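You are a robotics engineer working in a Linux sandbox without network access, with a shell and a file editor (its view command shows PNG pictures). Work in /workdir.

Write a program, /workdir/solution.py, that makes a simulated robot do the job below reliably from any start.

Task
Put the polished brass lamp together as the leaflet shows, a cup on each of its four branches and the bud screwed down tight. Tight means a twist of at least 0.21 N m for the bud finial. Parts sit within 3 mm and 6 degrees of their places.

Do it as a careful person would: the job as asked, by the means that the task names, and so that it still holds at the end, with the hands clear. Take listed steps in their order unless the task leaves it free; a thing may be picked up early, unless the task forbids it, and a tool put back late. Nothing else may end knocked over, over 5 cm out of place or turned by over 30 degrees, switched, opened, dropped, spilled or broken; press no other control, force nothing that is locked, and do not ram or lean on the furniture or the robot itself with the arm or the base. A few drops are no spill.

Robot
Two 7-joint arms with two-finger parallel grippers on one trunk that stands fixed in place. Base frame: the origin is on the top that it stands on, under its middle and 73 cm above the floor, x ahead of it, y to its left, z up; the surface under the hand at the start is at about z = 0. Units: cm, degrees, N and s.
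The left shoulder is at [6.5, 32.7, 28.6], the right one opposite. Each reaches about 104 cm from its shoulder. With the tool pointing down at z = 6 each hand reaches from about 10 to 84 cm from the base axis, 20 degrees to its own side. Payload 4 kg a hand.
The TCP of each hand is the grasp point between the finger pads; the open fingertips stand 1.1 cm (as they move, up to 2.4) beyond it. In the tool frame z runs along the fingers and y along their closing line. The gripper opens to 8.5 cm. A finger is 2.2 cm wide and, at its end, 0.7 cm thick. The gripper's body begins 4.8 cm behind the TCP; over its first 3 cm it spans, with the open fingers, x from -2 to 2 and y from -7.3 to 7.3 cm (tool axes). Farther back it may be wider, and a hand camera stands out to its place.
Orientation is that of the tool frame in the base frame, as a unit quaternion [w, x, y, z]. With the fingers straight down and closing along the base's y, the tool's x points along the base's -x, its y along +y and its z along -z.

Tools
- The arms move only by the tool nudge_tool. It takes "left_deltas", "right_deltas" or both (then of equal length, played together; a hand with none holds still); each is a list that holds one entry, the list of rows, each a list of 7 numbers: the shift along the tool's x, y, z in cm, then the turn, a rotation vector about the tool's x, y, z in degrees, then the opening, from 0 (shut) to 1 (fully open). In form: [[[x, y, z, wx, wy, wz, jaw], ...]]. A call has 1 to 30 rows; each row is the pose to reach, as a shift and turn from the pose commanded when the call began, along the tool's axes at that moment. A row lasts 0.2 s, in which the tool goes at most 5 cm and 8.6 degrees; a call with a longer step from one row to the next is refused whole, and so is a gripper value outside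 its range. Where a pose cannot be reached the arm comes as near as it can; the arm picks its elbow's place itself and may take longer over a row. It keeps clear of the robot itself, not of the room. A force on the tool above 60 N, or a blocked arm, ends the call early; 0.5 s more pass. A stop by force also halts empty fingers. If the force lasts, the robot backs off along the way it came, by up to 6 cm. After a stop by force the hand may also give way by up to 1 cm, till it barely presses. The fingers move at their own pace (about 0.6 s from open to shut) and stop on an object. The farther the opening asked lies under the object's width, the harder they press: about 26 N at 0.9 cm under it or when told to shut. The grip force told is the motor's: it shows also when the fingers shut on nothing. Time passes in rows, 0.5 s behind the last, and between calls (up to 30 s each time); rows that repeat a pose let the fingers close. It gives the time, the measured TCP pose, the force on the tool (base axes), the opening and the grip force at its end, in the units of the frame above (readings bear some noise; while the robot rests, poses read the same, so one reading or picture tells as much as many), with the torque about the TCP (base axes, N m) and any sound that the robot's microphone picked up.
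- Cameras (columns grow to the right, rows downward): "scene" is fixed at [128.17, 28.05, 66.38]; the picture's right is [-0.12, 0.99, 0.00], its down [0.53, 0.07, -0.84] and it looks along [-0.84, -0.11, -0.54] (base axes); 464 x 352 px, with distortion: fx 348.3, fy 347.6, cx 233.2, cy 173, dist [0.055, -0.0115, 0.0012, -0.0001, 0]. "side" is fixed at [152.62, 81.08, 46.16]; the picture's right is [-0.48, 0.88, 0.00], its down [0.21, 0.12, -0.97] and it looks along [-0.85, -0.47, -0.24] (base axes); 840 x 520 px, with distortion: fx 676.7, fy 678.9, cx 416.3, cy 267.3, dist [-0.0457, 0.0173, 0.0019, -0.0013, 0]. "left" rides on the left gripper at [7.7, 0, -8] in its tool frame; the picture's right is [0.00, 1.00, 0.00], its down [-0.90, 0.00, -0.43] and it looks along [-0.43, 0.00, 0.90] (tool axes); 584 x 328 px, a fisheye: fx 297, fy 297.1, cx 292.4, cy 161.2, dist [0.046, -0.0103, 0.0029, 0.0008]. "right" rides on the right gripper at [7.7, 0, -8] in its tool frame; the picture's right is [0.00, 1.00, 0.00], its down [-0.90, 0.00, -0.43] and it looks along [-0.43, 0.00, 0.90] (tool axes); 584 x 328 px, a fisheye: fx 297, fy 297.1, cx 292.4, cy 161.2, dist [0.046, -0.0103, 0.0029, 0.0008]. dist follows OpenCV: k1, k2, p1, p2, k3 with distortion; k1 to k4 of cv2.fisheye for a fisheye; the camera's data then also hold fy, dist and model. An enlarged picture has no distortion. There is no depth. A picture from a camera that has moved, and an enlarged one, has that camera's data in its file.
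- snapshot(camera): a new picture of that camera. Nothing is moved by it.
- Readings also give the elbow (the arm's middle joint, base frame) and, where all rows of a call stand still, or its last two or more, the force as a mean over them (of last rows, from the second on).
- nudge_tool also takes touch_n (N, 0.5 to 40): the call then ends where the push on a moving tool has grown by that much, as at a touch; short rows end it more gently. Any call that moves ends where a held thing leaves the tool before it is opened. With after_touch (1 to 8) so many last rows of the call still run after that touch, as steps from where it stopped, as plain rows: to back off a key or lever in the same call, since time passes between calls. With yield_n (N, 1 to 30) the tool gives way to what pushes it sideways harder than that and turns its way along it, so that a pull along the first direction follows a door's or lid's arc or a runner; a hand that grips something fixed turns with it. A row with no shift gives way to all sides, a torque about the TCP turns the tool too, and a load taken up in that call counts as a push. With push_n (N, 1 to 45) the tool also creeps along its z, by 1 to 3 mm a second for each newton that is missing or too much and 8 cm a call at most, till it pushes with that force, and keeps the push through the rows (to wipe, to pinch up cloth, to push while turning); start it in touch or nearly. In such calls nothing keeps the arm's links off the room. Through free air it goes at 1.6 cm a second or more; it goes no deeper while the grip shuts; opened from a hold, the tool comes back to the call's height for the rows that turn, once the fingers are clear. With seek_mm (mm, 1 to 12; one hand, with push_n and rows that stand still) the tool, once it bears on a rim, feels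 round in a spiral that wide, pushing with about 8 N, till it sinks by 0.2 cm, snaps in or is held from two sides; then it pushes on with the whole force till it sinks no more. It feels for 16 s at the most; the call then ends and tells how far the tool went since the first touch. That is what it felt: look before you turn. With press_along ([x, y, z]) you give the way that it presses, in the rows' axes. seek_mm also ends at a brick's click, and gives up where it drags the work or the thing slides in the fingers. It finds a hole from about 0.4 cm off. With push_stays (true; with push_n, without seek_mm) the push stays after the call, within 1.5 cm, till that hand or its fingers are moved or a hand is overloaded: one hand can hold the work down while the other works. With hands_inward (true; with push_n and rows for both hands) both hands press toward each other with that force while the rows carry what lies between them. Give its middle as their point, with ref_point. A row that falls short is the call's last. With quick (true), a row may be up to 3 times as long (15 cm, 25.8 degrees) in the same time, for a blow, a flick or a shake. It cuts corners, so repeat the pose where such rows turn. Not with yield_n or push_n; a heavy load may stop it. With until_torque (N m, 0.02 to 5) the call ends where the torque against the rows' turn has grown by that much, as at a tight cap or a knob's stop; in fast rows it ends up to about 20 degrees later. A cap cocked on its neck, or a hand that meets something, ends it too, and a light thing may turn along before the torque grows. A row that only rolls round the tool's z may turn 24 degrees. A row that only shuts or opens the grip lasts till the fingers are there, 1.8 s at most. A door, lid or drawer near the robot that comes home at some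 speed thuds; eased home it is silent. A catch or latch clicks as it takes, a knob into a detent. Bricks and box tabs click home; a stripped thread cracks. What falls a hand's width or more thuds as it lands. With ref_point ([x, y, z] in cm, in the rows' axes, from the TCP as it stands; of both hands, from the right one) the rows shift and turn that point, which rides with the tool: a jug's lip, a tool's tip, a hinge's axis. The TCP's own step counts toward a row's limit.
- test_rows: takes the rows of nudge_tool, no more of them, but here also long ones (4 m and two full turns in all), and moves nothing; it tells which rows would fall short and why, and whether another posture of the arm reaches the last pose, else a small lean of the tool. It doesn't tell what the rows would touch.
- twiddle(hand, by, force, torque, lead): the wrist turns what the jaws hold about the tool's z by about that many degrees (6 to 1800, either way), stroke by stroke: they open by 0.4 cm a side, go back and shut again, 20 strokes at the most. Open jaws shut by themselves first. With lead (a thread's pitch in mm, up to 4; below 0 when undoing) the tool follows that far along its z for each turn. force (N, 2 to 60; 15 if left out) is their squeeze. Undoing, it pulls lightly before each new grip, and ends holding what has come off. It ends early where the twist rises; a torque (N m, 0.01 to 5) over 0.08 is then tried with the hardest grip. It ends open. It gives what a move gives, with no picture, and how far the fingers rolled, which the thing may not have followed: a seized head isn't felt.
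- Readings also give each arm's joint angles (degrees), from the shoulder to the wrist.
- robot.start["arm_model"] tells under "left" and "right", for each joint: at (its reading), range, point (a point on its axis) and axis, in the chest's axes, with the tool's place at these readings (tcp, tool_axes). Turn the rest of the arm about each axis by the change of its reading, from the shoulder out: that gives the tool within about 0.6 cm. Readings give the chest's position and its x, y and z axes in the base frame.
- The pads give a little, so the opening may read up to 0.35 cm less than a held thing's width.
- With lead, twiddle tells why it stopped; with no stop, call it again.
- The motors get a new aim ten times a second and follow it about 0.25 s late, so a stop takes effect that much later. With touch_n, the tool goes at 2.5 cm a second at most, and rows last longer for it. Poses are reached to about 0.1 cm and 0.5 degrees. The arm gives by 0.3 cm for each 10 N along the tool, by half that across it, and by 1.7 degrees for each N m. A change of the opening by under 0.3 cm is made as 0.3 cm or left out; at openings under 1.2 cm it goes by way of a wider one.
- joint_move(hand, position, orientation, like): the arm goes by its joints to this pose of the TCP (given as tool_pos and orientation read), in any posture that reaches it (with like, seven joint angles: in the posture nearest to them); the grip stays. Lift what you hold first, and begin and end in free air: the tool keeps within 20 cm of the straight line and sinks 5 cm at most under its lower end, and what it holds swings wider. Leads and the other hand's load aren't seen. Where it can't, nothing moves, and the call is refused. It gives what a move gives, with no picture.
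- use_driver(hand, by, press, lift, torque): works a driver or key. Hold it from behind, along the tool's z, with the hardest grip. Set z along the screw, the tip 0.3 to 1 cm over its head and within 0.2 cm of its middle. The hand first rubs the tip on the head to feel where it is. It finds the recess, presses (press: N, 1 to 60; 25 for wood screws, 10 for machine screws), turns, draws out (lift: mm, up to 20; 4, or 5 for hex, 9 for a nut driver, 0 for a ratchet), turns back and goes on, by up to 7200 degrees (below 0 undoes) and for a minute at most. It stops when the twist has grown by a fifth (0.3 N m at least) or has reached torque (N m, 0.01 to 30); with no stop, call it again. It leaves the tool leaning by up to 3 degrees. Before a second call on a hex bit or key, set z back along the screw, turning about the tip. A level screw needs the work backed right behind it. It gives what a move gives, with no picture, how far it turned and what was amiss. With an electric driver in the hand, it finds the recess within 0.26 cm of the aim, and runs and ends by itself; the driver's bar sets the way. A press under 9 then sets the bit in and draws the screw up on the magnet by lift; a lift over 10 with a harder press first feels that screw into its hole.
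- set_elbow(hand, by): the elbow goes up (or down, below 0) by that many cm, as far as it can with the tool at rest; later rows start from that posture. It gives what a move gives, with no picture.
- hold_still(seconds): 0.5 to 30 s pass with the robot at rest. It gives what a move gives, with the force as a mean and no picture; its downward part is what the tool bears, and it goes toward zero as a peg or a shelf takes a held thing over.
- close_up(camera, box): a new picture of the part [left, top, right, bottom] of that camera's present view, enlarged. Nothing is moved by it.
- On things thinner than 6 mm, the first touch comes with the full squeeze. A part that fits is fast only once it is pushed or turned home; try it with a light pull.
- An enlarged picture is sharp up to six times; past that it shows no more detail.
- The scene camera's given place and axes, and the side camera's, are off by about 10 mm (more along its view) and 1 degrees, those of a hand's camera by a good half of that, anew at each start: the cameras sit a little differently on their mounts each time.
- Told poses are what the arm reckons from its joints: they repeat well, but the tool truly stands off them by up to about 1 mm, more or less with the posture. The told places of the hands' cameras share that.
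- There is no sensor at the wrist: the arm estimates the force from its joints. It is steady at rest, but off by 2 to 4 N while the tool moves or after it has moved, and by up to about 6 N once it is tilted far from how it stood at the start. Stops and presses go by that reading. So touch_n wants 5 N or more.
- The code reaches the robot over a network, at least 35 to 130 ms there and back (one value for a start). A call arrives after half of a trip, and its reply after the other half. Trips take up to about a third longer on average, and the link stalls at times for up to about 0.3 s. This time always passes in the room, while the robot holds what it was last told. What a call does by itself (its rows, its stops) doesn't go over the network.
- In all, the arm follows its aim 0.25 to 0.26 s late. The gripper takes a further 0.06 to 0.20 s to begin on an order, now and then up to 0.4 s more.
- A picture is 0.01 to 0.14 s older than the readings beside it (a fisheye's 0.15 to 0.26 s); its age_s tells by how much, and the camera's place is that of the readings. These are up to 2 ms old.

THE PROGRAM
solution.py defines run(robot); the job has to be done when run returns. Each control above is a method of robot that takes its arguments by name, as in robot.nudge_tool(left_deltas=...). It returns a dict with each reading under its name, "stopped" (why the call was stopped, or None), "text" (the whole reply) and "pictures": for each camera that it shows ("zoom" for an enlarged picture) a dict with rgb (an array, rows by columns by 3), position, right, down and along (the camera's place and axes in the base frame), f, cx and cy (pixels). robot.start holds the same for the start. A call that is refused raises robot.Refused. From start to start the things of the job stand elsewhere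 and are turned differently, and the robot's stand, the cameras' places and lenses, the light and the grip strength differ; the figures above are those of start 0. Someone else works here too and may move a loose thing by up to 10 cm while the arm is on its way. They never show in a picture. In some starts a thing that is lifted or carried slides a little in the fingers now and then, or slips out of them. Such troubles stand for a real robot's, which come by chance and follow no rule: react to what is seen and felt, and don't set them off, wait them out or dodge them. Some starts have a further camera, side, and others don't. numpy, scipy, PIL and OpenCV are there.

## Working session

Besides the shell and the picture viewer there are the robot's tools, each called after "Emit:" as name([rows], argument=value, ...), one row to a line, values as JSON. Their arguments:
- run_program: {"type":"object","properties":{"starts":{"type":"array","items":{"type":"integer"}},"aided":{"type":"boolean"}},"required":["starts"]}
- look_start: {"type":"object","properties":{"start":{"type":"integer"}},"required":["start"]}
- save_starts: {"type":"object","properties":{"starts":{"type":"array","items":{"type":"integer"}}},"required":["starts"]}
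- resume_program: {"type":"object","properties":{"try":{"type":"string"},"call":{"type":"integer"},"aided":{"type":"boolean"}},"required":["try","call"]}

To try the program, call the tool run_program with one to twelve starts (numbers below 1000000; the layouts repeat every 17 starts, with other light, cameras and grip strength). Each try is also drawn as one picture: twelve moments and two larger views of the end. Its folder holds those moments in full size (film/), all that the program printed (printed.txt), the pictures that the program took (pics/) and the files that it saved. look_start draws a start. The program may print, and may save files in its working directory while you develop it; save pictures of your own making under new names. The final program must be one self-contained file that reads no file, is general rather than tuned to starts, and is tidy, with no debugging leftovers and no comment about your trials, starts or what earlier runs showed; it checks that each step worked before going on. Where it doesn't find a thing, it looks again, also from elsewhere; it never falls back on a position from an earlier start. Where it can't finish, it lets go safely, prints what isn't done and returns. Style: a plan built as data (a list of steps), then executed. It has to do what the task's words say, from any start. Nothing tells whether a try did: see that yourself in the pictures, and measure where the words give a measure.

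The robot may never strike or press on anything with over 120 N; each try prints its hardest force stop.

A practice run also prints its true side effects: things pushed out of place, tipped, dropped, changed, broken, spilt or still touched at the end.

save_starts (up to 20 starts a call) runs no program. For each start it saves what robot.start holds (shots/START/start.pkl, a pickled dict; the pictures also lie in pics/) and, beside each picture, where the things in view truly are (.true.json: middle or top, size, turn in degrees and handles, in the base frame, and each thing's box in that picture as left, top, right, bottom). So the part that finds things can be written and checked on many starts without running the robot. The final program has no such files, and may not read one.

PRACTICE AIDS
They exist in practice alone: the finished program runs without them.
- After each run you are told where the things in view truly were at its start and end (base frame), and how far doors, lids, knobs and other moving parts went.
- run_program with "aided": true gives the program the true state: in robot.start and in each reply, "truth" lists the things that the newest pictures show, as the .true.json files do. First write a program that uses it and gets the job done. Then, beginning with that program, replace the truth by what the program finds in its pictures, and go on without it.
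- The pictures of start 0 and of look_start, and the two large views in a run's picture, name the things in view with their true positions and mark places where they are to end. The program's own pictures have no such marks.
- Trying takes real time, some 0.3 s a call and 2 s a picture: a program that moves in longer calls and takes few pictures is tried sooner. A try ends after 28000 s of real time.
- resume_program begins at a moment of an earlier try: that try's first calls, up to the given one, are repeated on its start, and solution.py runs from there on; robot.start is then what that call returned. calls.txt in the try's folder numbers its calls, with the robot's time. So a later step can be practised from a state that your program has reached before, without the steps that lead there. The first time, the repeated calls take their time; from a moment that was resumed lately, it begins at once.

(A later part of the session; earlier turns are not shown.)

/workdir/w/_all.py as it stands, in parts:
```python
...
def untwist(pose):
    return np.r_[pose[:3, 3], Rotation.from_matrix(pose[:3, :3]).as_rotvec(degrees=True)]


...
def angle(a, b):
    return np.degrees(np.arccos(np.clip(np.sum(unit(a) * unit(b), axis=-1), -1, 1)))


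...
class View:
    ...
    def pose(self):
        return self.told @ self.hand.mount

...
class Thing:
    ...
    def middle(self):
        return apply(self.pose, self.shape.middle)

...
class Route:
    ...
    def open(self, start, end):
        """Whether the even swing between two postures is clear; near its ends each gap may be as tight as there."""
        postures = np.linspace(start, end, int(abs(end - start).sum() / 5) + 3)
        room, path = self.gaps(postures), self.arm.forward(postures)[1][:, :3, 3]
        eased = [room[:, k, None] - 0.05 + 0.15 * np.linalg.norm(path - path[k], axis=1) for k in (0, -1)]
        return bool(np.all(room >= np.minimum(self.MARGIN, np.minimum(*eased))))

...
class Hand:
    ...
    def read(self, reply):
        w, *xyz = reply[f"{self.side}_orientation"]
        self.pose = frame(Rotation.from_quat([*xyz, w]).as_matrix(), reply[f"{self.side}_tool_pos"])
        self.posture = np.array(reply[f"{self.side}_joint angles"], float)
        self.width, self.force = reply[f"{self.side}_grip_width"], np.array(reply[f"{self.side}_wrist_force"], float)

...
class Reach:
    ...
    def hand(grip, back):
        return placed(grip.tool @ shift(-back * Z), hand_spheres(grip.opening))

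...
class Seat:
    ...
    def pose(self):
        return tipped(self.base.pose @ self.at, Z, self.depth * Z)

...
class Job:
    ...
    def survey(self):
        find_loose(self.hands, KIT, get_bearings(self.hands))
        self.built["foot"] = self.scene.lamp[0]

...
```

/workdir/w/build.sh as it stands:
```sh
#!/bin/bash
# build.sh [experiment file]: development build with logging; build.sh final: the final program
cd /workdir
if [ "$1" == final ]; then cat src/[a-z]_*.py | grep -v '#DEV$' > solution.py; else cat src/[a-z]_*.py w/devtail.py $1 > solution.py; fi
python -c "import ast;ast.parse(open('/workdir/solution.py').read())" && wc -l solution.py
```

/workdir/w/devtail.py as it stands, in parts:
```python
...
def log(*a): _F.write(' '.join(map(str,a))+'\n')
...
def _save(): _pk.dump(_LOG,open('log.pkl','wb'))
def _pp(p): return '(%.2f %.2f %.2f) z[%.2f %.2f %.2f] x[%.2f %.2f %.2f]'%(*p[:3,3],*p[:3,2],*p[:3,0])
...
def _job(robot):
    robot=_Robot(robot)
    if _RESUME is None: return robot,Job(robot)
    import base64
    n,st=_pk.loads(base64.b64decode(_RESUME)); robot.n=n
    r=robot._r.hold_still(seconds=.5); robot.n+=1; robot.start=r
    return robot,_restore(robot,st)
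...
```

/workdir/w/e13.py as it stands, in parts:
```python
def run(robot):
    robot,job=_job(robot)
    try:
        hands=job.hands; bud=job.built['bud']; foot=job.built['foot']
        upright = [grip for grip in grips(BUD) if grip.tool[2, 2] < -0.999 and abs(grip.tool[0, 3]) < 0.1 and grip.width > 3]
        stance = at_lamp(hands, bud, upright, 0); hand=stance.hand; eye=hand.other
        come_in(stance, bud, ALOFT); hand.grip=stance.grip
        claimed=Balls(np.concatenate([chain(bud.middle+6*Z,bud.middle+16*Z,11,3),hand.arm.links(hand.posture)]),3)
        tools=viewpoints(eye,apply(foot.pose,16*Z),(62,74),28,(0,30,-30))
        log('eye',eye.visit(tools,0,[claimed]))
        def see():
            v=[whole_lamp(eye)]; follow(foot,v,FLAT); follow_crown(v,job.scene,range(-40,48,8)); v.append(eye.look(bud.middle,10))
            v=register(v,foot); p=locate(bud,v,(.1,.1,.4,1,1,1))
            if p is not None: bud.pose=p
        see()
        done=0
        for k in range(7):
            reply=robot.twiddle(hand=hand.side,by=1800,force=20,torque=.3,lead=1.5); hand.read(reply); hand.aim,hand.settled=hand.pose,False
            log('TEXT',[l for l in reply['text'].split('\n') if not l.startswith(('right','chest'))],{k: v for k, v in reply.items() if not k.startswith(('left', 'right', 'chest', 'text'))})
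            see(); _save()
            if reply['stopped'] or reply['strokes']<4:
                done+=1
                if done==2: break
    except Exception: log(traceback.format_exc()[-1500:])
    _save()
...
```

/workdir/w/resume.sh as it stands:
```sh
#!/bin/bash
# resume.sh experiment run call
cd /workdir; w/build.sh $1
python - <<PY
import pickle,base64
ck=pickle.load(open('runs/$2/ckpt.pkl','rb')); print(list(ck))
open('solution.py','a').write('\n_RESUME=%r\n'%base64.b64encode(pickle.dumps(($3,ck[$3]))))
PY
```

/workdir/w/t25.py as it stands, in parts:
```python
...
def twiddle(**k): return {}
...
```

Emit:
resume_program(try="018_start0", call=552)

```text
start 0: the program ran to its end; ended at 1203 s after 26 calls; force stops 0; side effects: none; picture: runs/020_start0/film.png
truly, at the start (base frame, cm): lamp foot middle [32.4, 10.4, 10.1], turned -60.0 degrees; stout lamp stem middle [40.2, 36.6, 2.8], turned -137.0 degrees; branch hub middle [46.6, 26.8, 1.9], turned 115.0 degrees; slim lamp stem middle [54.7, 24.0, 3.3], turned 35.0 degrees; crown dish middle [51.6, 43.2, 2.0], turned 41.0 degrees; lamp branch middle [4.6, -12.8, 2.7], turned -135.0 degrees; lamp branch middle [17.9, -22.5, 1.2], turned -157.0 degrees; lamp branch middle [18.4, -12.0, 2.7], turned -77.0 degrees; lamp branch middle [25.7, -7.9, 1.3], turned 125.0 degrees; wick cup middle [53.3, 31.4, 2.2], turned 41.0 degrees; wick cup middle [59.3, 36.6, 2.2], turned 41.0 degrees; wick cup middle [61.8, 20.1, 1.4], turned -133.0 degrees; wick cup middle [67.1, 32.7, 2.2], turned 55.0 degrees; bud finial middle [48.8, 35.5, 2.0], turned 77.0 degrees; lamp parts board middle [52.0, 32.2, 0.4], turned 41.0 degrees; brass lamp leaflet middle [36.8, 57.4, 13.3], turned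 47.0 degrees
truly, at the end (base frame, cm): lamp foot middle [32.4, 10.5, 10.1], turned -60.0 degrees; stout lamp stem middle [32.3, 10.5, 7.4], turned -158.0 degrees; branch hub middle [32.4, 10.4, 10.5], turned 60.0 degrees; slim lamp stem middle [32.4, 10.4, 14.1], turned 26.0 degrees; crown dish middle [32.4, 10.5, 17.8], turned 16.0 degrees; lamp branch middle [27.4, 13.3, 12.3], turned 150.0 degrees; lamp branch middle [29.5, 5.4, 12.3], turned -120.0 degrees; lamp branch middle [35.3, 15.4, 12.3], turned 60.0 degrees; lamp branch middle [37.4, 7.5, 12.3], turned -30.0 degrees; wick cup middle [53.3, 31.4, 2.2], turned 41.0 degrees; wick cup middle [59.3, 36.6, 2.2], turned 41.0 degrees; wick cup middle [61.8, 20.1, 1.4], turned -133.0 degrees; wick cup middle [67.1, 32.7, 2.2], turned 55.0 degrees; bud finial middle [32.4, 10.5, 21.6], turned 19.0 degrees; branch board middle [16.1, -10.3, 1.3], turned -34.0 degrees; lamp parts board middle [52.0, 32.2, 0.4], turned 41.0 degrees
```

```bash
cd /workdir; cut -c1-620 runs/020_start0/trace.txt | tail -32
```

```text
   #561 993s/1335 nudge l [0.04, -0.0, 0.9, 0.06, -0.42, -0.0, 0.55]  -> [32.37, 10.45, 24.29] F [2.0, -1.1, 0.4] w 4.67 
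   #562 995s/1338 nudge l [0.0, -0.0, 2.5, 0.0, 0.0, 0.0, 0.55] {'touch_n': 8} -> [32.34, 10.44, 21.82] F [1.8, -1.0, -0.1] w 4.67 
   #563 999s/1342 joint r q [14, 42, -2, 77, -42, 76, 67] dq 2  -> [49.85, 0.6, 21.96] F [0.0, 1.8, -0.6] w 8.53 
eye True
      locate foot [ 0.01 -0.    0.   -0.01 -0.    0.11] support 0.58 brass 0.90 [32.22 10.44  0.04] v 2
      crown [ 0.18  0.02  0.    0.   -0.    1.72] support 0.30 v 2
      locate foot [ 0.01 -0.01  0.01 -0.1  -0.03  0.  ] support 0.59 brass 0.13 [32.23 10.44  0.06] v 3
      locate bud [ 0.06  0.03  0.06 -0.36 -0.07 -0.  ] support 0.41 brass 0.82 [32.37 10.37 19.84] v 3
   #567 1074s/1529 twidd l  {'by': 1800, 'force': 20, 'torque': 0.3, 'lead': 1.5} -> [32.34, 10.46, 21.55] F [1.0, 0.1, -0.4] w 4.45 fingers rolled: 940.0 | strokes: 6
TEXT ['clock: 1073.7', 'left_tool_pos: [32.34, 10.46, 21.55]', 'left_orientation: [0.0, 0.189, 0.982, -0.007]', 'left_wrist_force: [1.0, 0.1, -0.4]', 'left_mean force: [0.95, -0.04, -0.27]', 'left_wrist_torque: [0.23, -0.09, 0.13]', 'left_grip_width: 4.45', 'left_grasp_force: 0.0', 'left_joint angles: [4.3, 16.2, -43.9, 111.0, 12.5, 57.4, 148.1]', 'left_elbow: [17.29, 32.89, 69.09]', 'fingers rolled: 940.0', 'strokes: 6'] {'stopped': None, 'clock': 1073.7, 'fingers rolled': 940.0, 'strokes': 6, 'pictures': {}}
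      locate foot [ 0.01  0.01  0.   -0.   -0.    0.  ] support 0.58 brass 0.90 [32.23 10.45  0.04] v 4
      crown [0.03 0.   0.   0.   0.   0.07] support 0.30 v 4
      locate foot [ 0.01 -0.    0.01 -0.05 -0.06 -0.  ] support 0.57 brass 1.00 [32.23 10.45  0.05] v 5
      locate bud [-0.02 -0.06 -0.33 -0.27 -0.37  0.  ] support 0.32 brass 0.75 [32.33 10.42 19.5 ] v 5
   #570 1136s/1660 twidd l  {'by': 1800, 'force': 20, 'torque': 0.3, 'lead': 1.5} -> [32.34, 10.47, 21.33] F [0.8, 1.5, -0.1] w 4.45 fingers rolled: 790.0 | strokes: 5
TEXT ['clock: 1135.7', 'left_tool_pos: [32.34, 10.47, 21.33]', 'left_orientation: [-0.003, 0.719, 0.695, -0.002]', 'left_wrist_force: [0.8, 1.5, -0.1]', 'left_mean force: [0.81, 1.55, -0.14]', 'left_wrist_torque: [-0.1, 0.13, 0.07]', 'left_grip_width: 4.45', 'left_grasp_force: 0.0', 'left_joint angles: [-13.1, 50.0, -96.9, 110.3, 49.8, 82.0, 175.1]', 'left_elbow: [36.71, 41.41, 56.1]', 'fingers rolled: 790.0', 'strokes: 5'] {'stopped': None, 'clock': 1135.7, 'fingers rolled': 790.0, 'strokes': 5, 'pictures': {}}
      locate foot [ 0.01 -0.01  0.   -0.   -0.    0.05] support 0.58 brass 0.91 [32.23 10.45  0.04] v 6
      crown [-0.01  0.    0.   -0.    0.   -0.01] support 0.30 v 6
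      locate foot [ 0.01 -0.01  0.01 -0.06 -0.05 -0.  ] support 0.58 brass 0.00 [32.25 10.44  0.06] v 7
      locate bud [-0.02  0.01 -0.27 -0.08  0.52 -0.  ] support 0.43 brass 0.75 [32.36 10.42 19.23] v 7
   #573 1189s/1766 twidd l  {'by': 1800, 'force': 20, 'torque': 0.3, 'lead': 1.5} -> [32.32, 10.43, 21.24] F [2.6, -0.3, -1.4] w 4.45 fingers rolled: 439.0 | strokes: 5 | stopped: the twist at the wrist rose to the torque asked for
TEXT ['clock: 1188.9', 'left_tool_pos: [32.32, 10.43, 21.24]', 'left_orientation: [-0.003, -0.376, 0.927, -0.001]', 'left_wrist_force: [2.6, -0.3, -1.4]', 'left_mean force: [2.58, -0.42, -1.45]', 'left_wrist_torque: [-0.05, 0.07, 0.03]', 'left_grip_width: 4.45', 'left_grasp_force: 0.0', 'left_joint angles: [-4.0, 20.8, -57.1, 110.9, 19.8, 59.0, 74.0]', 'left_elbow: [20.3, 34.81, 68.11]', 'fingers rolled: 439.0', 'strokes: 5', 'stopped: the twist at the wrist rose to the torque asked for'] {'stopped': 'the twist at the wrist rose to the torque asked for', 'clock': 1188.9, 'fingers rolled': 439.0, 'strokes': 5, 'pi
      locate foot [-0.    0.    0.   -0.   -0.    0.03] support 0.58 brass 0.89 [32.23 10.45  0.04] v 8
      crown [ 0.01 -0.    0.   -0.    0.   -0.07] support 0.30 v 8
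      locate foot [ 0.01 -0.    0.01 -0.05 -0.05 -0.  ] support 0.58 brass 0.00 [32.24 10.45  0.05] v 9
      locate bud [ 0.03 -0.   -0.15 -0.03 -0.72 -0.  ] support 0.41 brass 0.81 [32.34 10.4  19.08] v 9
   #576 1202s/1790 twidd l  {'by': 1800, 'force': 20, 'torque': 0.3, 'lead': 1.5} -> [32.35, 10.46, 21.22] F [1.4, -0.8, -0.5] w 4.47 fingers rolled: 1.0 | strokes: 2 | stopped: the twist at the wrist rose to the torque asked for
TEXT ['clock: 1201.8', 'left_tool_pos: [32.35, 10.46, 21.22]', 'left_orientation: [-0.003, -0.345, 0.938, -0.002]', 'left_wrist_force: [1.4, -0.8, -0.5]', 'left_mean force: [1.48, -0.59, -0.47]', 'left_wrist_torque: [0.38, -0.07, 0.02]', 'left_grip_width: 4.47', 'left_grasp_force: 0.0', 'left_joint angles: [-4.5, 21.1, -57.9, 110.9, 20.3, 59.1, 77.3]', 'left_elbow: [20.5, 35.01, 68.02]', 'fingers rolled: 1.0', 'strokes: 2', 'stopped: the twist at the wrist rose to the torque asked for'] {'stopped': 'the twist at the wrist rose to the torque asked for', 'clock': 1201.8, 'fingers rolled': 1.0, 'strokes': 2, 'pictur
      locate foot [ 0.   -0.    0.   -0.   -0.    0.03] support 0.58 brass 0.89 [32.23 10.45  0.04] v 10
      crown [ 0.    0.    0.   -0.   -0.   -0.03] support 0.30 v 10
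      locate foot [ 0.01 -0.    0.01 -0.06 -0.06 -0.  ] support 0.58 brass 0.00 [32.24 10.44  0.06] v 11
      locate bud [ 0.   -0.01 -0.   -0.07 -0.1  -0.  ] support 0.40 brass 0.82 [32.33 10.4  19.08] v 11
```

```bash
cd /workdir && python - <<'EOF'
s=open('w/e13.py').read()
a=s.index("        done=0"); b=s.index("    except Exception: log(traceback")
s=s[:a]+'''        todo=[.3,.3,.35,.4,.45,.5,.6,.7,.85,1.0]
        for k in range(16):
            reply=robot.twiddle(hand=hand.side,by=1800,force=20,torque=todo[0],lead=1.5); hand.read(reply); hand.aim,hand.settled=hand.pose,False
            if reply['stopped']: todo.pop(0); see(); _save()
            if not todo or len(todo)<10 and (not reply['stopped'] or reply['fingers rolled']>100 and len(todo)<9): break
'''+s[b:]
open('w/e13.py','w').write(s)
EOF
w/resume.sh w/e13.py 018_start0 552 | tail -1 | cut -c1-100
```

```text
[68, 163, 203, 216, 240, 253, 275, 282, 297, 319, 333, 355, 378, 394, 414, 438, 453, 479, 492, 516, 
```

Emit:
resume_program(try="018_start0", call=552)

```text
start 0: the program ran to its end; ended at 1283 s after 31 calls; force stops 0; side effects: none; picture: runs/021_start0/film.png
truly, at the start (base frame, cm): lamp foot middle [32.4, 10.4, 10.1], turned -60.0 degrees; stout lamp stem middle [40.2, 36.6, 2.8], turned -137.0 degrees; branch hub middle [46.6, 26.8, 1.9], turned 115.0 degrees; slim lamp stem middle [54.7, 24.0, 3.3], turned 35.0 degrees; crown dish middle [51.6, 43.2, 2.0], turned 41.0 degrees; lamp branch middle [4.6, -12.8, 2.7], turned -135.0 degrees; lamp branch middle [17.9, -22.5, 1.2], turned -157.0 degrees; lamp branch middle [18.4, -12.0, 2.7], turned -77.0 degrees; lamp branch middle [25.7, -7.9, 1.3], turned 125.0 degrees; wick cup middle [53.3,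 31.4, 2.2], turned 41.0 degrees; wick cup middle [59.3, 36.6, 2.2], turned 41.0 degrees; wick cup middle [61.8, 20.1, 1.4], turned -133.0 degrees; wick cup middle [67.1, 32.7, 2.2], turned 55.0 degrees; bud finial middle [48.8, 35.5, 2.0], turned 77.0 degrees; lamp parts board middle [52.0, 32.2, 0.4], turned 41.0 degrees; brass lamp leaflet middle [36.8, 57.4, 13.3], turned 47.0 degrees
truly, at the end (base frame, cm): lamp foot middle [32.4, 10.5, 10.1], turned -60.0 degrees; stout lamp stem middle [32.4, 10.5, 7.4], turned -158.0 degrees; branch hub middle [32.4, 10.4, 10.5], turned 60.0 degrees; slim lamp stem middle [32.4, 10.4, 14.1], turned 26.0 degrees; crown dish middle [32.4, 10.5, 17.8], turned 16.0 degrees; lamp branch middle [27.4, 13.3, 12.3], turned 150.0 degrees; lamp branch middle [29.5, 5.4, 12.3], turned -120.0 degrees; lamp branch middle [35.3, 15.4, 12.3], turned 60.0 degrees; lamp branch middle [37.4, 7.5, 12.3], turned -30.0 degrees; wick cup middle [53.3, 31.4, 2.2], turned 41.0 degrees; wick cup middle [59.3, 36.6, 2.2], turned 41.0 degrees; wick cup middle [61.8, 20.1, 1.4], turned -133.0 degrees; wick cup middle [67.1, 32.7, 2.2], turned 55.0 degrees; bud finial middle [32.4, 10.5, 21.6], turned 19.0 degrees; branch board middle [16.1, -10.3, 1.3], turned -34.0 degrees; lamp parts board middle [52.0, 32.2, 0.4], turned 41.0 degrees
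```

```bash
cd /workdir; grep -a 'twidd\|crown\|locate bud\|Error' runs/021_start0/trace.txt | sed -E "s/'by': 1800, 'force': 20, //; s/support.*brass//" | cut -c1-260
```

```text
      locate bud [-0.08  0.08 -0.13  0.11 -0.27  0.  ]  0.99 [32.38 10.43 19.66] v 0
      locate bud [-0.   -0.01  0.01  0.02 -0.17  0.  ]  0.97 [32.38 10.44 19.68] v 1
      crown [ 0.2   0.02  0.    0.   -0.    1.88] support 0.31 v 2
      locate bud [ 0.07  0.02  0.17 -0.24  0.08  0.  ]  0.82 [32.39 10.37 19.84] v 3
   #567 1074s/184 twidd l  {'torque': 0.3, 'lead': 1.5} -> [32.35, 10.44, 21.35] F [0.8, 0.4, -0.1] w 4.45 fingers rolled: 940.0 | strokes: 6
   #568 1134s/318 twidd l  {'torque': 0.3, 'lead': 1.5} -> [32.33, 10.44, 21.03] F [0.9, 0.9, 0.4] w 4.45 fingers rolled: 790.0 | strokes: 5
   #569 1186s/426 twidd l  {'torque': 0.3, 'lead': 1.5} -> [32.34, 10.44, 20.83] F [0.8, 0.4, -0.2] w 4.45 fingers rolled: 438.0 | strokes: 5 | stopped: the twist at the wrist rose to the torque asked for
      crown [ 0.03  0.01  0.    0.   -0.    0.15] support 0.30 v 4
      locate bud [-0.03  0.01 -0.73  0.01 -0.3   0.  ]  0.76 [32.41 10.39 19.11] v 5
   #572 1199s/451 twidd l  {'torque': 0.3, 'lead': 1.5} -> [32.37, 10.47, 20.81] F [0.9, -1.0, -0.4] w 4.45 fingers rolled: 1.0 | strokes: 2 | stopped: the twist at the wrist rose to the torque asked for
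      crown [ 0. -0. -0. -0.  0. -0.] support 0.30 v 6
      locate bud [ 0.02 -0.   -0.01  0.05 -0.14  0.  ]  0.77 [32.4  10.38 19.1 ] v 7
   #575 1212s/479 twidd l  {'torque': 0.35, 'lead': 1.5} -> [32.38, 10.48, 20.8] F [-0.2, 0.0, -1.3] w 4.45 fingers rolled: 2.0 | strokes: 2 | stopped: the twist at the wrist rose to the torque asked for
      crown [-0.   -0.    0.    0.    0.    0.01] support 0.30 v 8
      locate bud [ 0.02 -0.01 -0.01 -0.02 -0.14 -0.  ]  0.80 [32.38 10.37 19.09] v 9
   #578 1225s/503 twidd l  {'torque': 0.4, 'lead': 1.5} -> [32.41, 10.49, 20.8] F [1.5, 0.4, -0.1] w 4.45 fingers rolled: 1.0 | strokes: 2 | stopped: the twist at the wrist rose to the torque asked for
      crown [ 0.   -0.   -0.   -0.   -0.   -0.01] support 0.30 v 10
      locate bud [ 0.   -0.01 -0.01 -0.01  0.03  0.  ]  0.83 [32.37 10.37 19.09] v 11
   #581 1282s/626 twidd l  {'torque': 0.45, 'lead': 1.5} -> [32.37, 10.47, 20.96] F [0.5, 0.7, -1.1] w 4.47 fingers rolled: 357.0 | strokes: 6 | stopped: the twist at the wrist rose to the torque asked for
      crown [-0.01  0.01  0.   -0.    0.   -0.06] support 0.31 v 12
      locate bud [-0.03 -0.02 -0.01 -0.13  0.22  0.  ]  0.67 [32.37 10.4  19.08] v 13
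```

```bash
cd /workdir; cat > w/e14.py <<'EOF'
def run(robot):
    robot,job=_job(robot)
    try:
        TAG[0]='survey'; job.survey(); log('found',[(p.shape.name,p.middle.round(1).tolist(),round(angle(p.pose[:3,2],Z)),p.sure) for p in job.scene.loose])
        log('foot',_pp(job.scene.lamp[0].pose),[untwist(h.mount).round(2) for h in job.hands])
    except Exception: log(traceback.format_exc()[-1500:])
    _save(); log('real',_tm.time()-_T0,'cpu',_tm.process_time())
import traceback
def print(*a): log('PRINT',*a)
EOF
w/build.sh w/e14.py; df -h /workdir | tail -1; du -sh runs
```

```text
2242 solution.py
/dev/vda        252G  2.0G   80G   3% /
344M	runs
```

Emit:
run_program(starts=[8,12,15,16,17,18,19,21,22,24,26,27])

```text
start 8: the program ran to its end; ended at 114 s after 70 calls; force stops 0; side effects: none; picture: runs/022_start8/film.png
truly, at the start (base frame, cm): lamp foot middle [32.9, -19.7, 10.1], turned 113.0 degrees; stout lamp stem middle [40.0, -36.0, 2.8], turned -90.0 degrees; branch hub middle [31.0, -36.0, 1.9], turned -90.0 degrees; slim lamp stem middle [23.6, -37.3, 3.3], turned 34.0 degrees; crown dish middle [42.0, -53.6, 2.0], turned 49.0 degrees; lamp branch middle [15.6, 22.3, 1.2], turned 25.0 degrees; lamp branch middle [32.2, 16.8, 2.1], turned -65.0 degrees; lamp branch middle [16.3, 9.5, 1.5], turned 70.0 degrees; lamp branch middle [20.8, 1.3, 3.3], turned 172.0 degrees; wick cup middle [29.4, -43.3, 2.2], turned -87.0 degrees; wick cup middle [29.4, -56.7, 2.2], turned 22.0 degrees; wick cup middle [19.0, -50.0, 2.2], turned 39.0 degrees; wick cup middle [13.7, -34.3, 1.7], turned -113.0 degrees; bud finial middle [43.3, -40.6, 2.0], turned 67.0 degrees; brass lamp leaflet middle [60.2, -49.7, 13.3], turned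 -92.0 degrees; lamp parts board middle [30.5, -45.0, 0.4], turned -90.0 degrees
truly, at the end (base frame, cm): lamp foot middle [32.9, -19.7, 10.1], turned 113.0 degrees; stout lamp stem middle [40.0, -36.0, 2.8], turned -90.0 degrees; branch hub middle [31.0, -36.0, 1.9], turned -90.0 degrees; slim lamp stem middle [23.6, -37.3, 3.3], turned 34.0 degrees; crown dish middle [42.0, -53.6, 2.0], turned 49.0 degrees; lamp branch middle [15.6, 22.3, 1.2], turned 25.0 degrees; lamp branch middle [32.2, 16.8, 2.1], turned -65.0 degrees; lamp branch middle [16.3, 9.5, 1.5], turned 70.0 degrees; lamp branch middle [20.8, 1.3, 3.3], turned 172.0 degrees; wick cup middle [29.4, -43.3, 2.2], turned -87.0 degrees; wick cup middle [29.4, -56.7, 2.2], turned 22.0 degrees; wick cup middle [19.0, -50.0, 2.2], turned 39.0 degrees; wick cup middle [13.7, -34.3, 1.7], turned -113.0 degrees; bud finial middle [43.3, -40.6, 2.0], turned 67.0 degrees; branch board middle [22.3, 10.5, 1.3], turned 172.0 degrees; lamp parts board middle [30.5, -45.0, 0.4], turned -90.0 degrees

start 12: the program ran to its end; ended at 100 s after 68 calls; force stops 0; side effects: none; picture: runs/022_start12/film.png
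truly, at the start (base frame, cm): lamp foot middle [34.3, 9.8, 10.1], turned 26.0 degrees; stout lamp stem middle [37.4, 36.2, 2.8], turned -143.0 degrees; branch hub middle [46.0, 26.3, 1.9], turned 46.0 degrees; slim lamp stem middle [68.0, 20.9, 1.2], turned 42.0 degrees; crown dish middle [53.3, 46.2, 2.0], turned 67.0 degrees; lamp branch middle [5.5, -9.3, 1.1], turned -131.0 degrees; lamp branch middle [17.3, -22.2, 1.5], turned -116.0 degrees; lamp branch middle [41.4, -14.6, 0.7], turned 97.0 degrees; lamp branch middle [16.7, 0.8, 1.4], turned -109.0 degrees; wick cup middle [57.7, 30.2, 2.2], turned 107.0 degrees; wick cup middle [60.9, 36.2, 2.2], turned 47.0 degrees; wick cup middle [60.9, 17.8, 1.7], turned 45.0 degrees; wick cup middle [71.8, 29.2, 1.7], turned -148.0 degrees; bud finial middle [44.5, 39.8, 2.0], turned 166.0 degrees; lamp parts board middle [52.6, 32.4, 0.4], turned 46.0 degrees; brass lamp leaflet middle [37.6, 58.4, 13.3], turned 45.0 degrees
truly, at the end (base frame, cm): lamp foot middle [34.3, 9.8, 10.1], turned 26.0 degrees; stout lamp stem middle [37.4, 36.2, 2.8], turned -143.0 degrees; branch hub middle [46.0, 26.3, 1.9], turned 46.0 degrees; slim lamp stem middle [68.0, 20.9, 1.2], turned 42.0 degrees; crown dish middle [53.3, 46.2, 2.0], turned 67.0 degrees; lamp branch middle [5.5, -9.3, 1.1], turned -131.0 degrees; lamp branch middle [17.3, -22.2, 1.5], turned -116.0 degrees; lamp branch middle [41.4, -14.6, 0.7], turned 97.0 degrees; lamp branch middle [16.7, 0.8, 1.4], turned -109.0 degrees; wick cup middle [57.7, 30.2, 2.2], turned 107.0 degrees; wick cup middle [60.9, 36.2, 2.2], turned 47.0 degrees; wick cup middle [60.9, 17.8, 1.7], turned 45.0 degrees; wick cup middle [71.8, 29.2, 1.7], turned -148.0 degrees;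 bud finial middle [44.5, 39.8, 2.0], turned 166.0 degrees; lamp parts board middle [52.6, 32.4, 0.4], turned 46.0 degrees; branch board middle [18.4, -9.9, 1.3], turned -45.0 degrees

start 15: the program ran to its end; ended at 110 s after 65 calls; force stops 0; side effects: none; picture: runs/022_start15/film.png
truly, at the start (base frame, cm): lamp foot middle [19.5, 3.8, 10.1], turned -27.0 degrees; stout lamp stem middle [41.8, -18.7, 2.8], turned -101.0 degrees; branch hub middle [25.8, -16.7, 1.9], turned -94.0 degrees; slim lamp stem middle [21.7, -28.0, 3.3], turned -62.0 degrees; crown dish middle [40.8, -35.4, 2.0], turned 178.0 degrees; lamp branch middle [22.5, 42.1, 1.3], turned -90.0 degrees; lamp branch middle [34.5, 40.6, 2.1], turned 2.0 degrees; lamp branch middle [32.8, 22.3, 2.5], turned -168.0 degrees; lamp branch middle [17.5, 21.7, 1.5], turned -18.0 degrees; wick cup middle [29.2, -26.0, 2.2], turned -101.0 degrees; wick cup middle [27.1, -35.9, 2.2], turned 146.0 degrees; wick cup middle [15.0, -18.7, 1.7], turned -124.0 degrees; wick cup middle [13.7, -31.3, 1.7], turned -55.0 degrees; bud finial middle [44.6, -24.3, 2.0], turned 30.0 degrees; brass lamp leaflet middle [60.0, -31.5, 13.3], turned -93.0 degrees; lamp parts board middle [30.8, -25.8, 0.4], turned -101.0 degrees
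truly, at the end (base frame, cm): lamp foot middle [19.5, 3.8, 10.1], turned -27.0 degrees; stout lamp stem middle [41.8, -18.7, 2.8], turned -101.0 degrees; branch hub middle [25.8, -16.7, 1.9], turned -94.0 degrees; slim lamp stem middle [21.7, -28.0, 3.3], turned -62.0 degrees; crown dish middle [40.8, -35.4, 2.0], turned 178.0 degrees; lamp branch middle [22.5, 42.1, 1.3], turned -90.0 degrees; lamp branch middle [34.5, 40.6, 2.1], turned 2.0 degrees; lamp branch middle [32.8, 22.3, 2.5], turned -168.0 degrees; lamp branch middle [17.5, 21.7, 1.5], turned -18.0 degrees; wick cup middle [29.2, -26.0, 2.2], turned -101.0 degrees; wick cup middle [27.1, -35.9, 2.2], turned 146.0 degrees; wick cup middle [15.0, -18.7, 1.7], turned -124.0 degrees; wick cup middle [13.7, -31.3, 1.7], turned -55.0 degrees; bud finial middle [44.6, -24.3, 2.0], turned 30.0 degrees; branch board middle [23.6, 31.5, 1.3], turned 177.0 degrees; lamp parts board middle [30.8, -25.8, 0.4], turned -101.0 degrees

start 16: the program ran to its end; ended at 123 s after 65 calls; force stops 0; side effects: none; picture: runs/022_start16/film.png
truly, at the start (base frame, cm): lamp foot middle [17.9, -5.7, 10.1], turned -147.0 degrees; stout lamp stem middle [41.3, -30.5, 2.8], turned 50.0 degrees; branch hub middle [31.0, -24.9, 1.9], turned -91.0 degrees; slim lamp stem middle [17.9, -28.3, 3.3], turned -35.0 degrees; crown dish middle [38.6, -41.0, 2.0], turned -91.0 degrees; lamp branch middle [16.4, 24.9, 1.2], turned -126.0 degrees; lamp branch middle [31.0, 31.1, 2.7], turned 76.0 degrees; lamp branch middle [32.4, 21.0, 2.5], turned 132.0 degrees; lamp branch middle [44.3, 1.0, 0.7], turned 152.0 degrees; wick cup middle [28.8, -34.3, 2.2], turned -91.0 degrees; wick cup middle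 [28.6, -42.3, 2.2], turned -91.0 degrees; wick cup middle [18.9, -36.5, 2.2], turned 152.0 degrees; wick cup middle [17.6, -44.6, 2.2], turned -177.0 degrees; bud finial middle [33.8, -32.4, 2.0], turned 131.0 degrees; brass lamp leaflet middle [61.0, -38.4, 13.3], turned -90.0 degrees; lamp parts board middle [30.3, -33.9, 0.4], turned -91.0 degrees
truly, at the end (base frame, cm): lamp foot middle [17.9, -5.7, 10.1], turned -147.0 degrees; stout lamp stem middle [41.3, -30.5, 2.8], turned 50.0 degrees; branch hub middle [31.0, -24.9, 1.9], turned -91.0 degrees; slim lamp stem middle [17.9, -28.3, 3.3], turned -35.0 degrees; crown dish middle [38.6, -41.0, 2.0], turned -91.0 degrees; lamp branch middle [16.4, 24.9, 1.2], turned -126.0 degrees; lamp branch middle [31.0, 31.1, 2.7], turned 76.0 degrees; lamp branch middle [32.4, 21.0, 2.5], turned 132.0 degrees; lamp branch middle [44.3, 1.0, 0.7], turned 152.0 degrees; wick cup middle [28.8, -34.3, 2.2], turned -91.0 degrees; wick cup middle [28.6, -42.3, 2.2], turned -91.0 degrees; wick cup middle [18.9, -36.5, 2.2], turned 152.0 degrees; wick cup middle [17.6, -44.6, 2.2], turned -177.0 degrees; bud finial middle [33.8, -32.4, 2.0], turned 131.0 degrees; branch board middle [23.7, 21.6, 1.3], turned -179.0 degrees; lamp parts board middle [30.3, -33.9, 0.4], turned -91.0 degrees

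start 17: the program ran to its end; ended at 98 s after 68 calls; force stops 0; side effects: none; picture: runs/022_start17/film.png
truly, at the start (base frame, cm): lamp foot middle [32.4, 10.4, 10.1], turned -60.0 degrees; stout lamp stem middle [40.2, 36.6, 2.8], turned -137.0 degrees; branch hub middle [46.6, 26.8, 1.9], turned 115.0 degrees; slim lamp stem middle [54.7, 24.0, 3.3], turned 35.0 degrees; crown dish middle [51.6, 43.2, 2.0], turned 41.0 degrees; lamp branch middle [4.6, -12.8, 2.7], turned -135.0 degrees; lamp branch middle [17.9, -22.5, 1.2], turned -157.0 degrees; lamp branch middle [18.4, -12.0, 2.7], turned -77.0 degrees; lamp branch middle [25.7, -7.9, 1.3], turned 125.0 degrees; wick cup middle [53.3, 31.4, 2.2], turned 41.0 degrees; wick cup middle [59.3, 36.6, 2.2], turned 41.0 degrees; wick cup middle [61.8, 20.1, 1.4], turned -133.0 degrees; wick cup middle [67.1, 32.7, 2.2], turned 55.0 degrees; bud finial middle [48.8, 35.5, 2.0], turned 77.0 degrees; lamp parts board middle [52.0, 32.2, 0.4], turned 41.0 degrees; brass lamp leaflet middle [36.8, 57.4, 13.3], turned 47.0 degrees
truly, at the end (base frame, cm): lamp foot middle [32.4, 10.4, 10.1], turned -60.0 degrees; stout lamp stem middle [40.2, 36.6, 2.8], turned -137.0 degrees; branch hub middle [46.6, 26.8, 1.9], turned 115.0 degrees; slim lamp stem middle [54.7, 24.0, 3.3], turned 35.0 degrees; crown dish middle [51.6, 43.2, 2.0], turned 41.0 degrees; lamp branch middle [4.6, -12.8, 2.7], turned -135.0 degrees; lamp branch middle [17.9, -22.5, 1.2], turned -157.0 degrees; lamp branch middle [18.4, -12.0, 2.7], turned -77.0 degrees; lamp branch middle [25.7, -7.9, 1.3], turned 125.0 degrees; wick cup middle [53.3, 31.4, 2.2], turned 41.0 degrees; wick cup middle [59.3, 36.6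, 2.2], turned 41.0 degrees; wick cup middle [61.8, 20.1, 1.4], turned -133.0 degrees; wick cup middle [67.1, 32.7, 2.2], turned 55.0 degrees; bud finial middle [48.8, 35.5, 2.0], turned 77.0 degrees; lamp parts board middle [52.0, 32.2, 0.4], turned 41.0 degrees; brass lamp leaflet middle [36.8, 57.4, 13.3], turned 47.0 degrees

start 18: the program ran to its end; ended at 111 s after 65 calls; force stops 0; side effects: none; picture: runs/022_start18/film.png
truly, at the start (base frame, cm): lamp foot middle [25.2, 3.5, 10.1], turned -175.0 degrees; stout lamp stem middle [40.3, -18.4, 2.8], turned -92.0 degrees; branch hub middle [28.8, -17.3, 1.9], turned -76.0 degrees; slim lamp stem middle [36.1, -26.0, 3.3], turned 31.0 degrees; crown dish middle [38.8, -34.3, 2.0], turned -92.0 degrees; lamp branch middle [15.1, 42.1, 1.1], turned -16.0 degrees; lamp branch middle [33.4, 41.4, 1.2], turned 162.0 degrees; lamp branch middle [16.9, 16.0, 1.2], turned 39.0 degrees; lamp branch middle [32.6, 17.9, 2.7], turned -94.0 degrees; wick cup middle [29.2, -25.4, 2.2], turned -54.0 degrees; wick cup middle [28.8, -35.5, 2.2], turned -92.0 degrees; wick cup middle [14.1, -28.9, 1.7], turned -90.0 degrees; wick cup middle [20.8, -35.3, 2.2], turned -92.0 degrees; bud finial middle [42.6, -27.5, 2.0], turned -88.0 degrees; brass lamp leaflet middle [57.6, -21.9, 13.3], turned -93.0 degrees; lamp parts board middle [30.5, -27.1, 0.4], turned -92.0 degrees
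truly, at the end (base frame, cm): lamp foot middle [25.2, 3.5, 10.1], turned -175.0 degrees; stout lamp stem middle [40.3, -18.4, 2.8], turned -92.0 degrees; branch hub middle [28.8, -17.3, 1.9], turned -76.0 degrees; slim lamp stem middle [36.1, -26.0, 3.3], turned 31.0 degrees; crown dish middle [38.8, -34.3, 2.0], turned -92.0 degrees; lamp branch middle [15.1, 42.1, 1.1], turned -16.0 degrees; lamp branch middle [33.4, 41.4, 1.2], turned 162.0 degrees; lamp branch middle [16.9, 16.0, 1.2], turned 39.0 degrees; lamp branch middle [32.6, 17.9, 2.7], turned -94.0 degrees; wick cup middle [29.2, -25.4, 2.2], turned -54.0 degrees; wick cup middle [28.8, -35.5, 2.2], turned -92.0 degrees; wick cup middle [14.1, -28.9, 1.7], turned -90.0 degrees; wick cup middle [20.8, -35.3, 2.2], turned -92.0 degrees; bud finial middle [42.6, -27.5, 2.0], turned -88.0 degrees; branch board middle [25.0, 29.0, 1.3], turned -180.0 degrees

start 19: the program ran to its end; ended at 106 s after 69 calls; force stops 0; side effects: none; picture: runs/022_start19/film.png
truly, at the start (base frame, cm): lamp foot middle [34.8, 15.2, 10.1], turned -175.0 degrees; stout lamp stem middle [45.3, 39.6, 2.8], turned -85.0 degrees; branch hub middle [47.6, 26.9, 1.9], turned -98.0 degrees; slim lamp stem middle [69.6, 23.5, 1.2], turned -137.0 degrees; crown dish middle [52.1, 47.6, 2.0], turned -76.0 degrees; lamp branch middle [13.8, -23.6, 1.5], turned -161.0 degrees; lamp branch middle [44.8, -1.8, 0.7], turned -136.0 degrees; lamp branch middle [11.3, -3.2, 1.1], turned 86.0 degrees; lamp branch middle [16.9, -17.1, 1.5], turned 77.0 degrees; wick cup middle [54.6, 33.1, 2.2], turned 165.0 degrees; wick cup middle [59.8, 37.1, 2.2], turned 45.0 degrees; wick cup middle [58.1, 15.2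, 1.7], turned 103.0 degrees; wick cup middle [63.4, 31.5, 2.2], turned -76.0 degrees; bud finial middle [59.6, 26.4, 2.0], turned -42.0 degrees; brass lamp leaflet middle [36.6, 57.0, 13.3], turned 46.0 degrees; lamp parts board middle [52.7, 32.2, 0.4], turned 45.0 degrees
truly, at the end (base frame, cm): lamp foot middle [34.8, 15.2, 10.1], turned -175.0 degrees; stout lamp stem middle [45.3, 39.6, 2.8], turned -85.0 degrees; branch hub middle [47.6, 26.9, 1.9], turned -98.0 degrees; slim lamp stem middle [69.6, 23.5, 1.2], turned -137.0 degrees; crown dish middle [52.1, 47.6, 2.0], turned -76.0 degrees; lamp branch middle [13.8, -23.6, 1.5], turned -161.0 degrees; lamp branch middle [44.8, -1.8, 0.7], turned -136.0 degrees; lamp branch middle [11.3, -3.2, 1.1], turned 86.0 degrees; lamp branch middle [16.9, -17.1, 1.5], turned 77.0 degrees; wick cup middle [54.6, 33.1, 2.2], turned 165.0 degrees; wick cup middle [59.8, 37.1, 2.2], turned 45.0 degrees; wick cup middle [58.1, 15.2, 1.7], turned 103.0 degrees; wick cup middle [63.4, 31.5, 2.2], turned -76.0 degrees; bud finial middle [59.6, 26.4, 2.0], turned -42.0 degrees; brass lamp leaflet middle [36.6, 57.0, 13.3], turned 46.0 degrees; lamp parts board middle [52.7, 32.2, 0.4], turned 45.0 degrees

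start 21: the program ran to its end; ended at 113 s after 70 calls; force stops 0; side effects: none; picture: runs/022_start21/film.png
truly, at the start (base frame, cm): lamp foot middle [28.2, -18.8, 10.1], turned 161.0 degrees; stout lamp stem middle [43.1, -35.8, 2.8], turned 163.0 degrees; branch hub middle [29.8, -34.3, 1.9], turned -43.0 degrees; slim lamp stem middle [16.7, -36.2, 3.3], turned -175.0 degrees; crown dish middle [39.0, -52.0, 2.0], turned -90.0 degrees; lamp branch middle [21.8, 7.9, 1.5], turned -62.0 degrees; lamp branch middle [30.8, 3.8, 2.5], turned 82.0 degrees; lamp branch middle [22.1, 19.9, 1.2], turned -133.0 degrees; lamp branch middle [45.5, -14.7, 0.7], turned -179.0 degrees; wick cup middle [29.0, -45.5, 2.2], turned -90.0 degrees; wick cup middle [29.0, -53.5, 2.2], turned -90.0 degrees; wick cup middle [21.0, -45.5, 2.2], turned -90.0 degrees; wick cup middle [20.1, -52.5, 2.2], turned -170.0 degrees; bud finial middle [22.2, -38.0, 2.0], turned -104.0 degrees; brass lamp leaflet middle [59.0, -41.7, 13.3], turned -95.0 degrees; lamp parts board middle [30.5, -45.0, 0.4], turned -90.0 degrees
truly, at the end (base frame, cm): lamp foot middle [28.2, -18.8, 10.1], turned 161.0 degrees; stout lamp stem middle [43.1, -35.8, 2.8], turned 163.0 degrees; branch hub middle [29.8, -34.3, 1.9], turned -43.0 degrees; slim lamp stem middle [16.7, -36.2, 3.3], turned -175.0 degrees; crown dish middle [39.0, -52.0, 2.0], turned -90.0 degrees; lamp branch middle [21.8, 7.9, 1.5], turned -62.0 degrees; lamp branch middle [30.8, 3.8, 2.5], turned 82.0 degrees; lamp branch middle [22.1, 19.9, 1.2], turned -133.0 degrees; lamp branch middle [45.5, -14.7, 0.7], turned -179.0 degrees; wick cup middle [29.0, -45.5, 2.2], turned -90.0 degrees; wick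 cup middle [29.0, -53.5, 2.2], turned -90.0 degrees; wick cup middle [21.0, -45.5, 2.2], turned -90.0 degrees; wick cup middle [20.1, -52.5, 2.2], turned -170.0 degrees; bud finial middle [22.2, -38.0, 2.0], turned -104.0 degrees; brass lamp leaflet middle [59.0, -41.7, 13.3], turned -95.0 degrees; branch board middle [26.9, 13.1, 1.3], turned 149.0 degrees

start 22: the program ran to its end; ended at 117 s after 66 calls; force stops 0; side effects: none; picture: runs/022_start22/film.png
truly, at the start (base frame, cm): lamp foot middle [20.9, -5.6, 10.1], turned 163.0 degrees; stout lamp stem middle [38.9, -24.4, 2.8], turned -134.0 degrees; branch hub middle [31.0, -26.0, 1.9], turned -90.0 degrees; slim lamp stem middle [12.6, -25.2, 1.2], turned -85.0 degrees; crown dish middle [40.4, -46.0, 2.0], turned 114.0 degrees; lamp branch middle [20.8, 29.0, 2.7], turned 144.0 degrees; lamp branch middle [34.5, 36.9, 1.1], turned -110.0 degrees; lamp branch middle [11.9, 13.4, 0.9], turned -41.0 degrees; lamp branch middle [22.4, 14.3, 3.3], turned 177.0 degrees; wick cup middle [29.0, -35.5, 2.2], turned -90.0 degrees; wick cup middle [26.7, -46.5, 2.2], turned 87.0 degrees; wick cup middle [19.8, -33.3, 2.2], turned -29.0 degrees; wick cup middle [18.0, -45.3, 2.2], turned -176.0 degrees; bud finial middle [48.7, -36.9, 1.2], turned 16.0 degrees; brass lamp leaflet middle [59.9, -36.4, 13.3], turned -90.0 degrees; lamp parts board middle [30.5, -35.0, 0.4], turned -90.0 degrees
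truly, at the end (base frame, cm): lamp foot middle [20.9, -5.6, 10.1], turned 163.0 degrees; stout lamp stem middle [38.9, -24.4, 2.8], turned -134.0 degrees; branch hub middle [31.0, -26.0, 1.9], turned -90.0 degrees; slim lamp stem middle [12.6, -25.2, 1.2], turned -85.0 degrees; crown dish middle [40.4, -46.0, 2.0], turned 114.0 degrees; lamp branch middle [20.8, 29.0, 2.7], turned 144.0 degrees; lamp branch middle [34.5, 36.9, 1.1], turned -110.0 degrees; lamp branch middle [11.9, 13.4, 0.9], turned -41.0 degrees; lamp branch middle [22.4, 14.3, 3.3], turned 177.0 degrees; wick cup middle [29.0, -35.5, 2.2], turned -90.0 degrees; wick cup middle [26.7, -46.5, 2.2], turned 87.0 degrees; wick cup middle [19.8, -33.3, 2.2], turned -29.0 degrees; wick cup middle [18.0, -45.3, 2.2], turned -176.0 degrees; bud finial middle [48.7, -36.9, 1.2], turned 16.0 degrees; branch board middle [23.1, 23.6, 1.3], turned 177.0 degrees

start 24: the program ran to its end; ended at 197 s after 115 calls; force stops 0; side effects: none; picture: runs/022_start24/film.png
truly, at the start (base frame, cm): lamp foot middle [17.1, -1.1, 10.1], turned 90.0 degrees; stout lamp stem middle [16.2, -14.5, 2.4], turned -122.0 degrees; branch hub middle [32.4, -16.3, 1.9], turned -98.0 degrees; slim lamp stem middle [23.0, -14.9, 3.3], turned -98.0 degrees; crown dish middle [41.0, -35.7, 2.0], turned 93.0 degrees; lamp branch middle [16.0, 35.1, 1.5], turned 94.0 degrees; lamp branch middle [17.6, 19.2, 1.5], turned -105.0 degrees; lamp branch middle [32.8, 17.8, 2.1], turned -63.0 degrees; lamp branch middle [20.0, 51.0, 0.7], turned -55.0 degrees; wick cup middle [31.2, -27.2, 2.2], turned 16.0 degrees; wick cup middle [27.8, -33.3, 2.2], turned -98.0 degrees; wick cup middle [18.1,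 -23.7, 2.2], turned -33.0 degrees; wick cup middle [16.7, -34.4, 2.2], turned -46.0 degrees; bud finial middle [42.0, -23.6, 2.0], turned 155.0 degrees; brass lamp leaflet middle [59.3, -26.0, 13.3], turned -85.0 degrees; lamp parts board middle [30.6, -25.1, 0.4], turned -98.0 degrees
truly, at the end (base frame, cm): lamp foot middle [22.8, -1.1, 10.1], turned 90.0 degrees; stout lamp stem middle [16.2, -14.5, 2.4], turned -122.0 degrees; branch hub middle [32.4, -16.3, 1.9], turned -98.0 degrees; slim lamp stem middle [23.0, -14.9, 3.3], turned -98.0 degrees; crown dish middle [41.0, -35.7, 2.0], turned 93.0 degrees; lamp branch middle [16.0, 35.1, 1.5], turned 94.0 degrees; lamp branch middle [17.6, 19.2, 1.5], turned -105.0 degrees; lamp branch middle [32.8, 17.8, 2.1], turned -63.0 degrees; lamp branch middle [20.0, 51.0, 0.7], turned -55.0 degrees; wick cup middle [31.2, -27.2, 2.2], turned 16.0 degrees; wick cup middle [27.8, -33.3, 2.2], turned -98.0 degrees; wick cup middle [18.1, -23.7, 2.2], turned -33.0 degrees; wick cup middle [16.7, -34.4, 2.2], turned -46.0 degrees; bud finial middle [42.0, -23.6, 2.0], turned 155.0 degrees; brass lamp leaflet middle [59.3, -26.0, 13.3], turned -85.0 degrees

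start 26: the program ran to its end; ended at 114 s after 65 calls; force stops 0; side effects: none; picture: runs/022_start26/film.png
truly, at the start (base frame, cm): lamp foot middle [23.6, -0.2, 10.1], turned 71.0 degrees; stout lamp stem middle [42.7, -15.4, 2.8], turned -102.0 degrees; branch hub middle [34.3, -16.8, 1.9], turned 58.0 degrees; slim lamp stem middle [23.3, -20.9, 3.3], turned -149.0 degrees; crown dish middle [42.8, -35.9, 2.0], turned -159.0 degrees; lamp branch middle [16.5, 24.7, 1.2], turned -87.0 degrees; lamp branch middle [18.2, 36.8, 1.2], turned -107.0 degrees; lamp branch middle [32.7, 16.2, 1.3], turned 66.0 degrees; lamp branch middle [29.3, 41.1, 2.7], turned 9.0 degrees; wick cup middle [14.9, -23.4, 1.7], turned -28.0 degrees; wick cup middle [29.4, -34.3, 2.2], turned -90.0 degrees; wick cup middle [15.4, -14.5, 1.4], turned 159.0 degrees; wick cup middle [14.1, -31.0, 1.7], turned 154.0 degrees; bud finial middle [43.6, -20.9, 2.0], turned 94.0 degrees; brass lamp leaflet middle [60.2, -26.0, 13.3], turned -92.0 degrees; lamp parts board middle [30.9, -25.8, 0.4], turned -90.0 degrees
truly, at the end (base frame, cm): lamp foot middle [23.6, -0.2, 10.1], turned 71.0 degrees; stout lamp stem middle [42.7, -15.4, 2.8], turned -102.0 degrees; branch hub middle [34.3, -16.8, 1.9], turned 58.0 degrees; slim lamp stem middle [23.3, -20.9, 3.3], turned -149.0 degrees; crown dish middle [42.8, -35.9, 2.0], turned -159.0 degrees; lamp branch middle [16.5, 24.7, 1.2], turned -87.0 degrees; lamp branch middle [18.2, 36.8, 1.2], turned -107.0 degrees; lamp branch middle [32.7, 16.2, 1.3], turned 66.0 degrees; lamp branch middle [29.3, 41.1, 2.7], turned 9.0 degrees; wick cup middle [14.9, -23.4, 1.7], turned -28.0 degrees; wick cup middle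 [29.4, -34.3, 2.2], turned -90.0 degrees; wick cup middle [15.4, -14.5, 1.4], turned 159.0 degrees; wick cup middle [14.1, -31.0, 1.7], turned 154.0 degrees; bud finial middle [43.6, -20.9, 2.0], turned 94.0 degrees; branch board middle [25.0, 29.0, 1.3], turned -180.0 degrees

start 27: the program ran to its end; ended at 116 s after 68 calls; force stops 0; side effects: none; picture: runs/022_start27/film.png
truly, at the start (base frame, cm): lamp foot middle [32.1, -17.6, 10.1], turned 108.0 degrees; stout lamp stem middle [40.0, -36.0, 2.8], turned -90.0 degrees; branch hub middle [31.0, -36.0, 1.9], turned -90.0 degrees; slim lamp stem middle [40.3, -42.2, 3.3], turned 77.0 degrees; crown dish middle [42.7, -56.4, 2.0], turned -99.0 degrees; lamp branch middle [15.5, 21.4, 0.9], turned 82.0 degrees; lamp branch middle [18.3, 15.5, 1.2], turned -83.0 degrees; lamp branch middle [26.7, 8.6, 3.3], turned -172.0 degrees; lamp branch middle [27.6, 2.4, 3.3], turned -172.0 degrees; wick cup middle [29.0, -45.5, 2.2], turned -90.0 degrees; wick cup middle [29.0, -53.5, 2.2], turned -90.0 degrees; wick cup middle [14.0, -34.3, 1.7], turned -149.0 degrees; wick cup middle [22.5, -45.9, 2.2], turned 60.0 degrees; bud finial middle [41.3, -47.7, 2.0], turned -57.0 degrees; brass lamp leaflet middle [59.6, -45.5, 13.3], turned -88.0 degrees; lamp parts board middle [30.5, -45.0, 0.4], turned -90.0 degrees
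truly, at the end (base frame, cm): lamp foot middle [32.1, -17.6, 10.1], turned 108.0 degrees; stout lamp stem middle [40.0, -36.0, 2.8], turned -90.0 degrees; branch hub middle [31.0, -36.0, 1.9], turned -90.0 degrees; slim lamp stem middle [40.3, -42.2, 3.3], turned 77.0 degrees; crown dish middle [42.7, -56.4, 2.0], turned -99.0 degrees; lamp branch middle [15.5, 21.4, 0.9], turned 82.0 degrees; lamp branch middle [18.3, 15.5, 1.2], turned -83.0 degrees; lamp branch middle [26.7, 8.6, 3.3], turned -172.0 degrees; lamp branch middle [27.6, 2.4, 3.3], turned -172.0 degrees; wick cup middle [29.0, -45.5, 2.2], turned -90.0 degrees; wick cup middle [29.0, -53.5, 2.2], turned -90.0 degrees; wick cup middle [14.0, -34.3, 1.7], turned -149.0 degrees; wick cup middle [22.5, -45.9, 2.2], turned 60.0 degrees; bud finial middle [41.3, -47.7, 2.0], turned -57.0 degrees; brass lamp leaflet middle [59.6, -45.5, 13.3], turned -88.0 degrees; lamp parts board middle [30.5, -45.0, 0.4], turned -90.0 degrees
```

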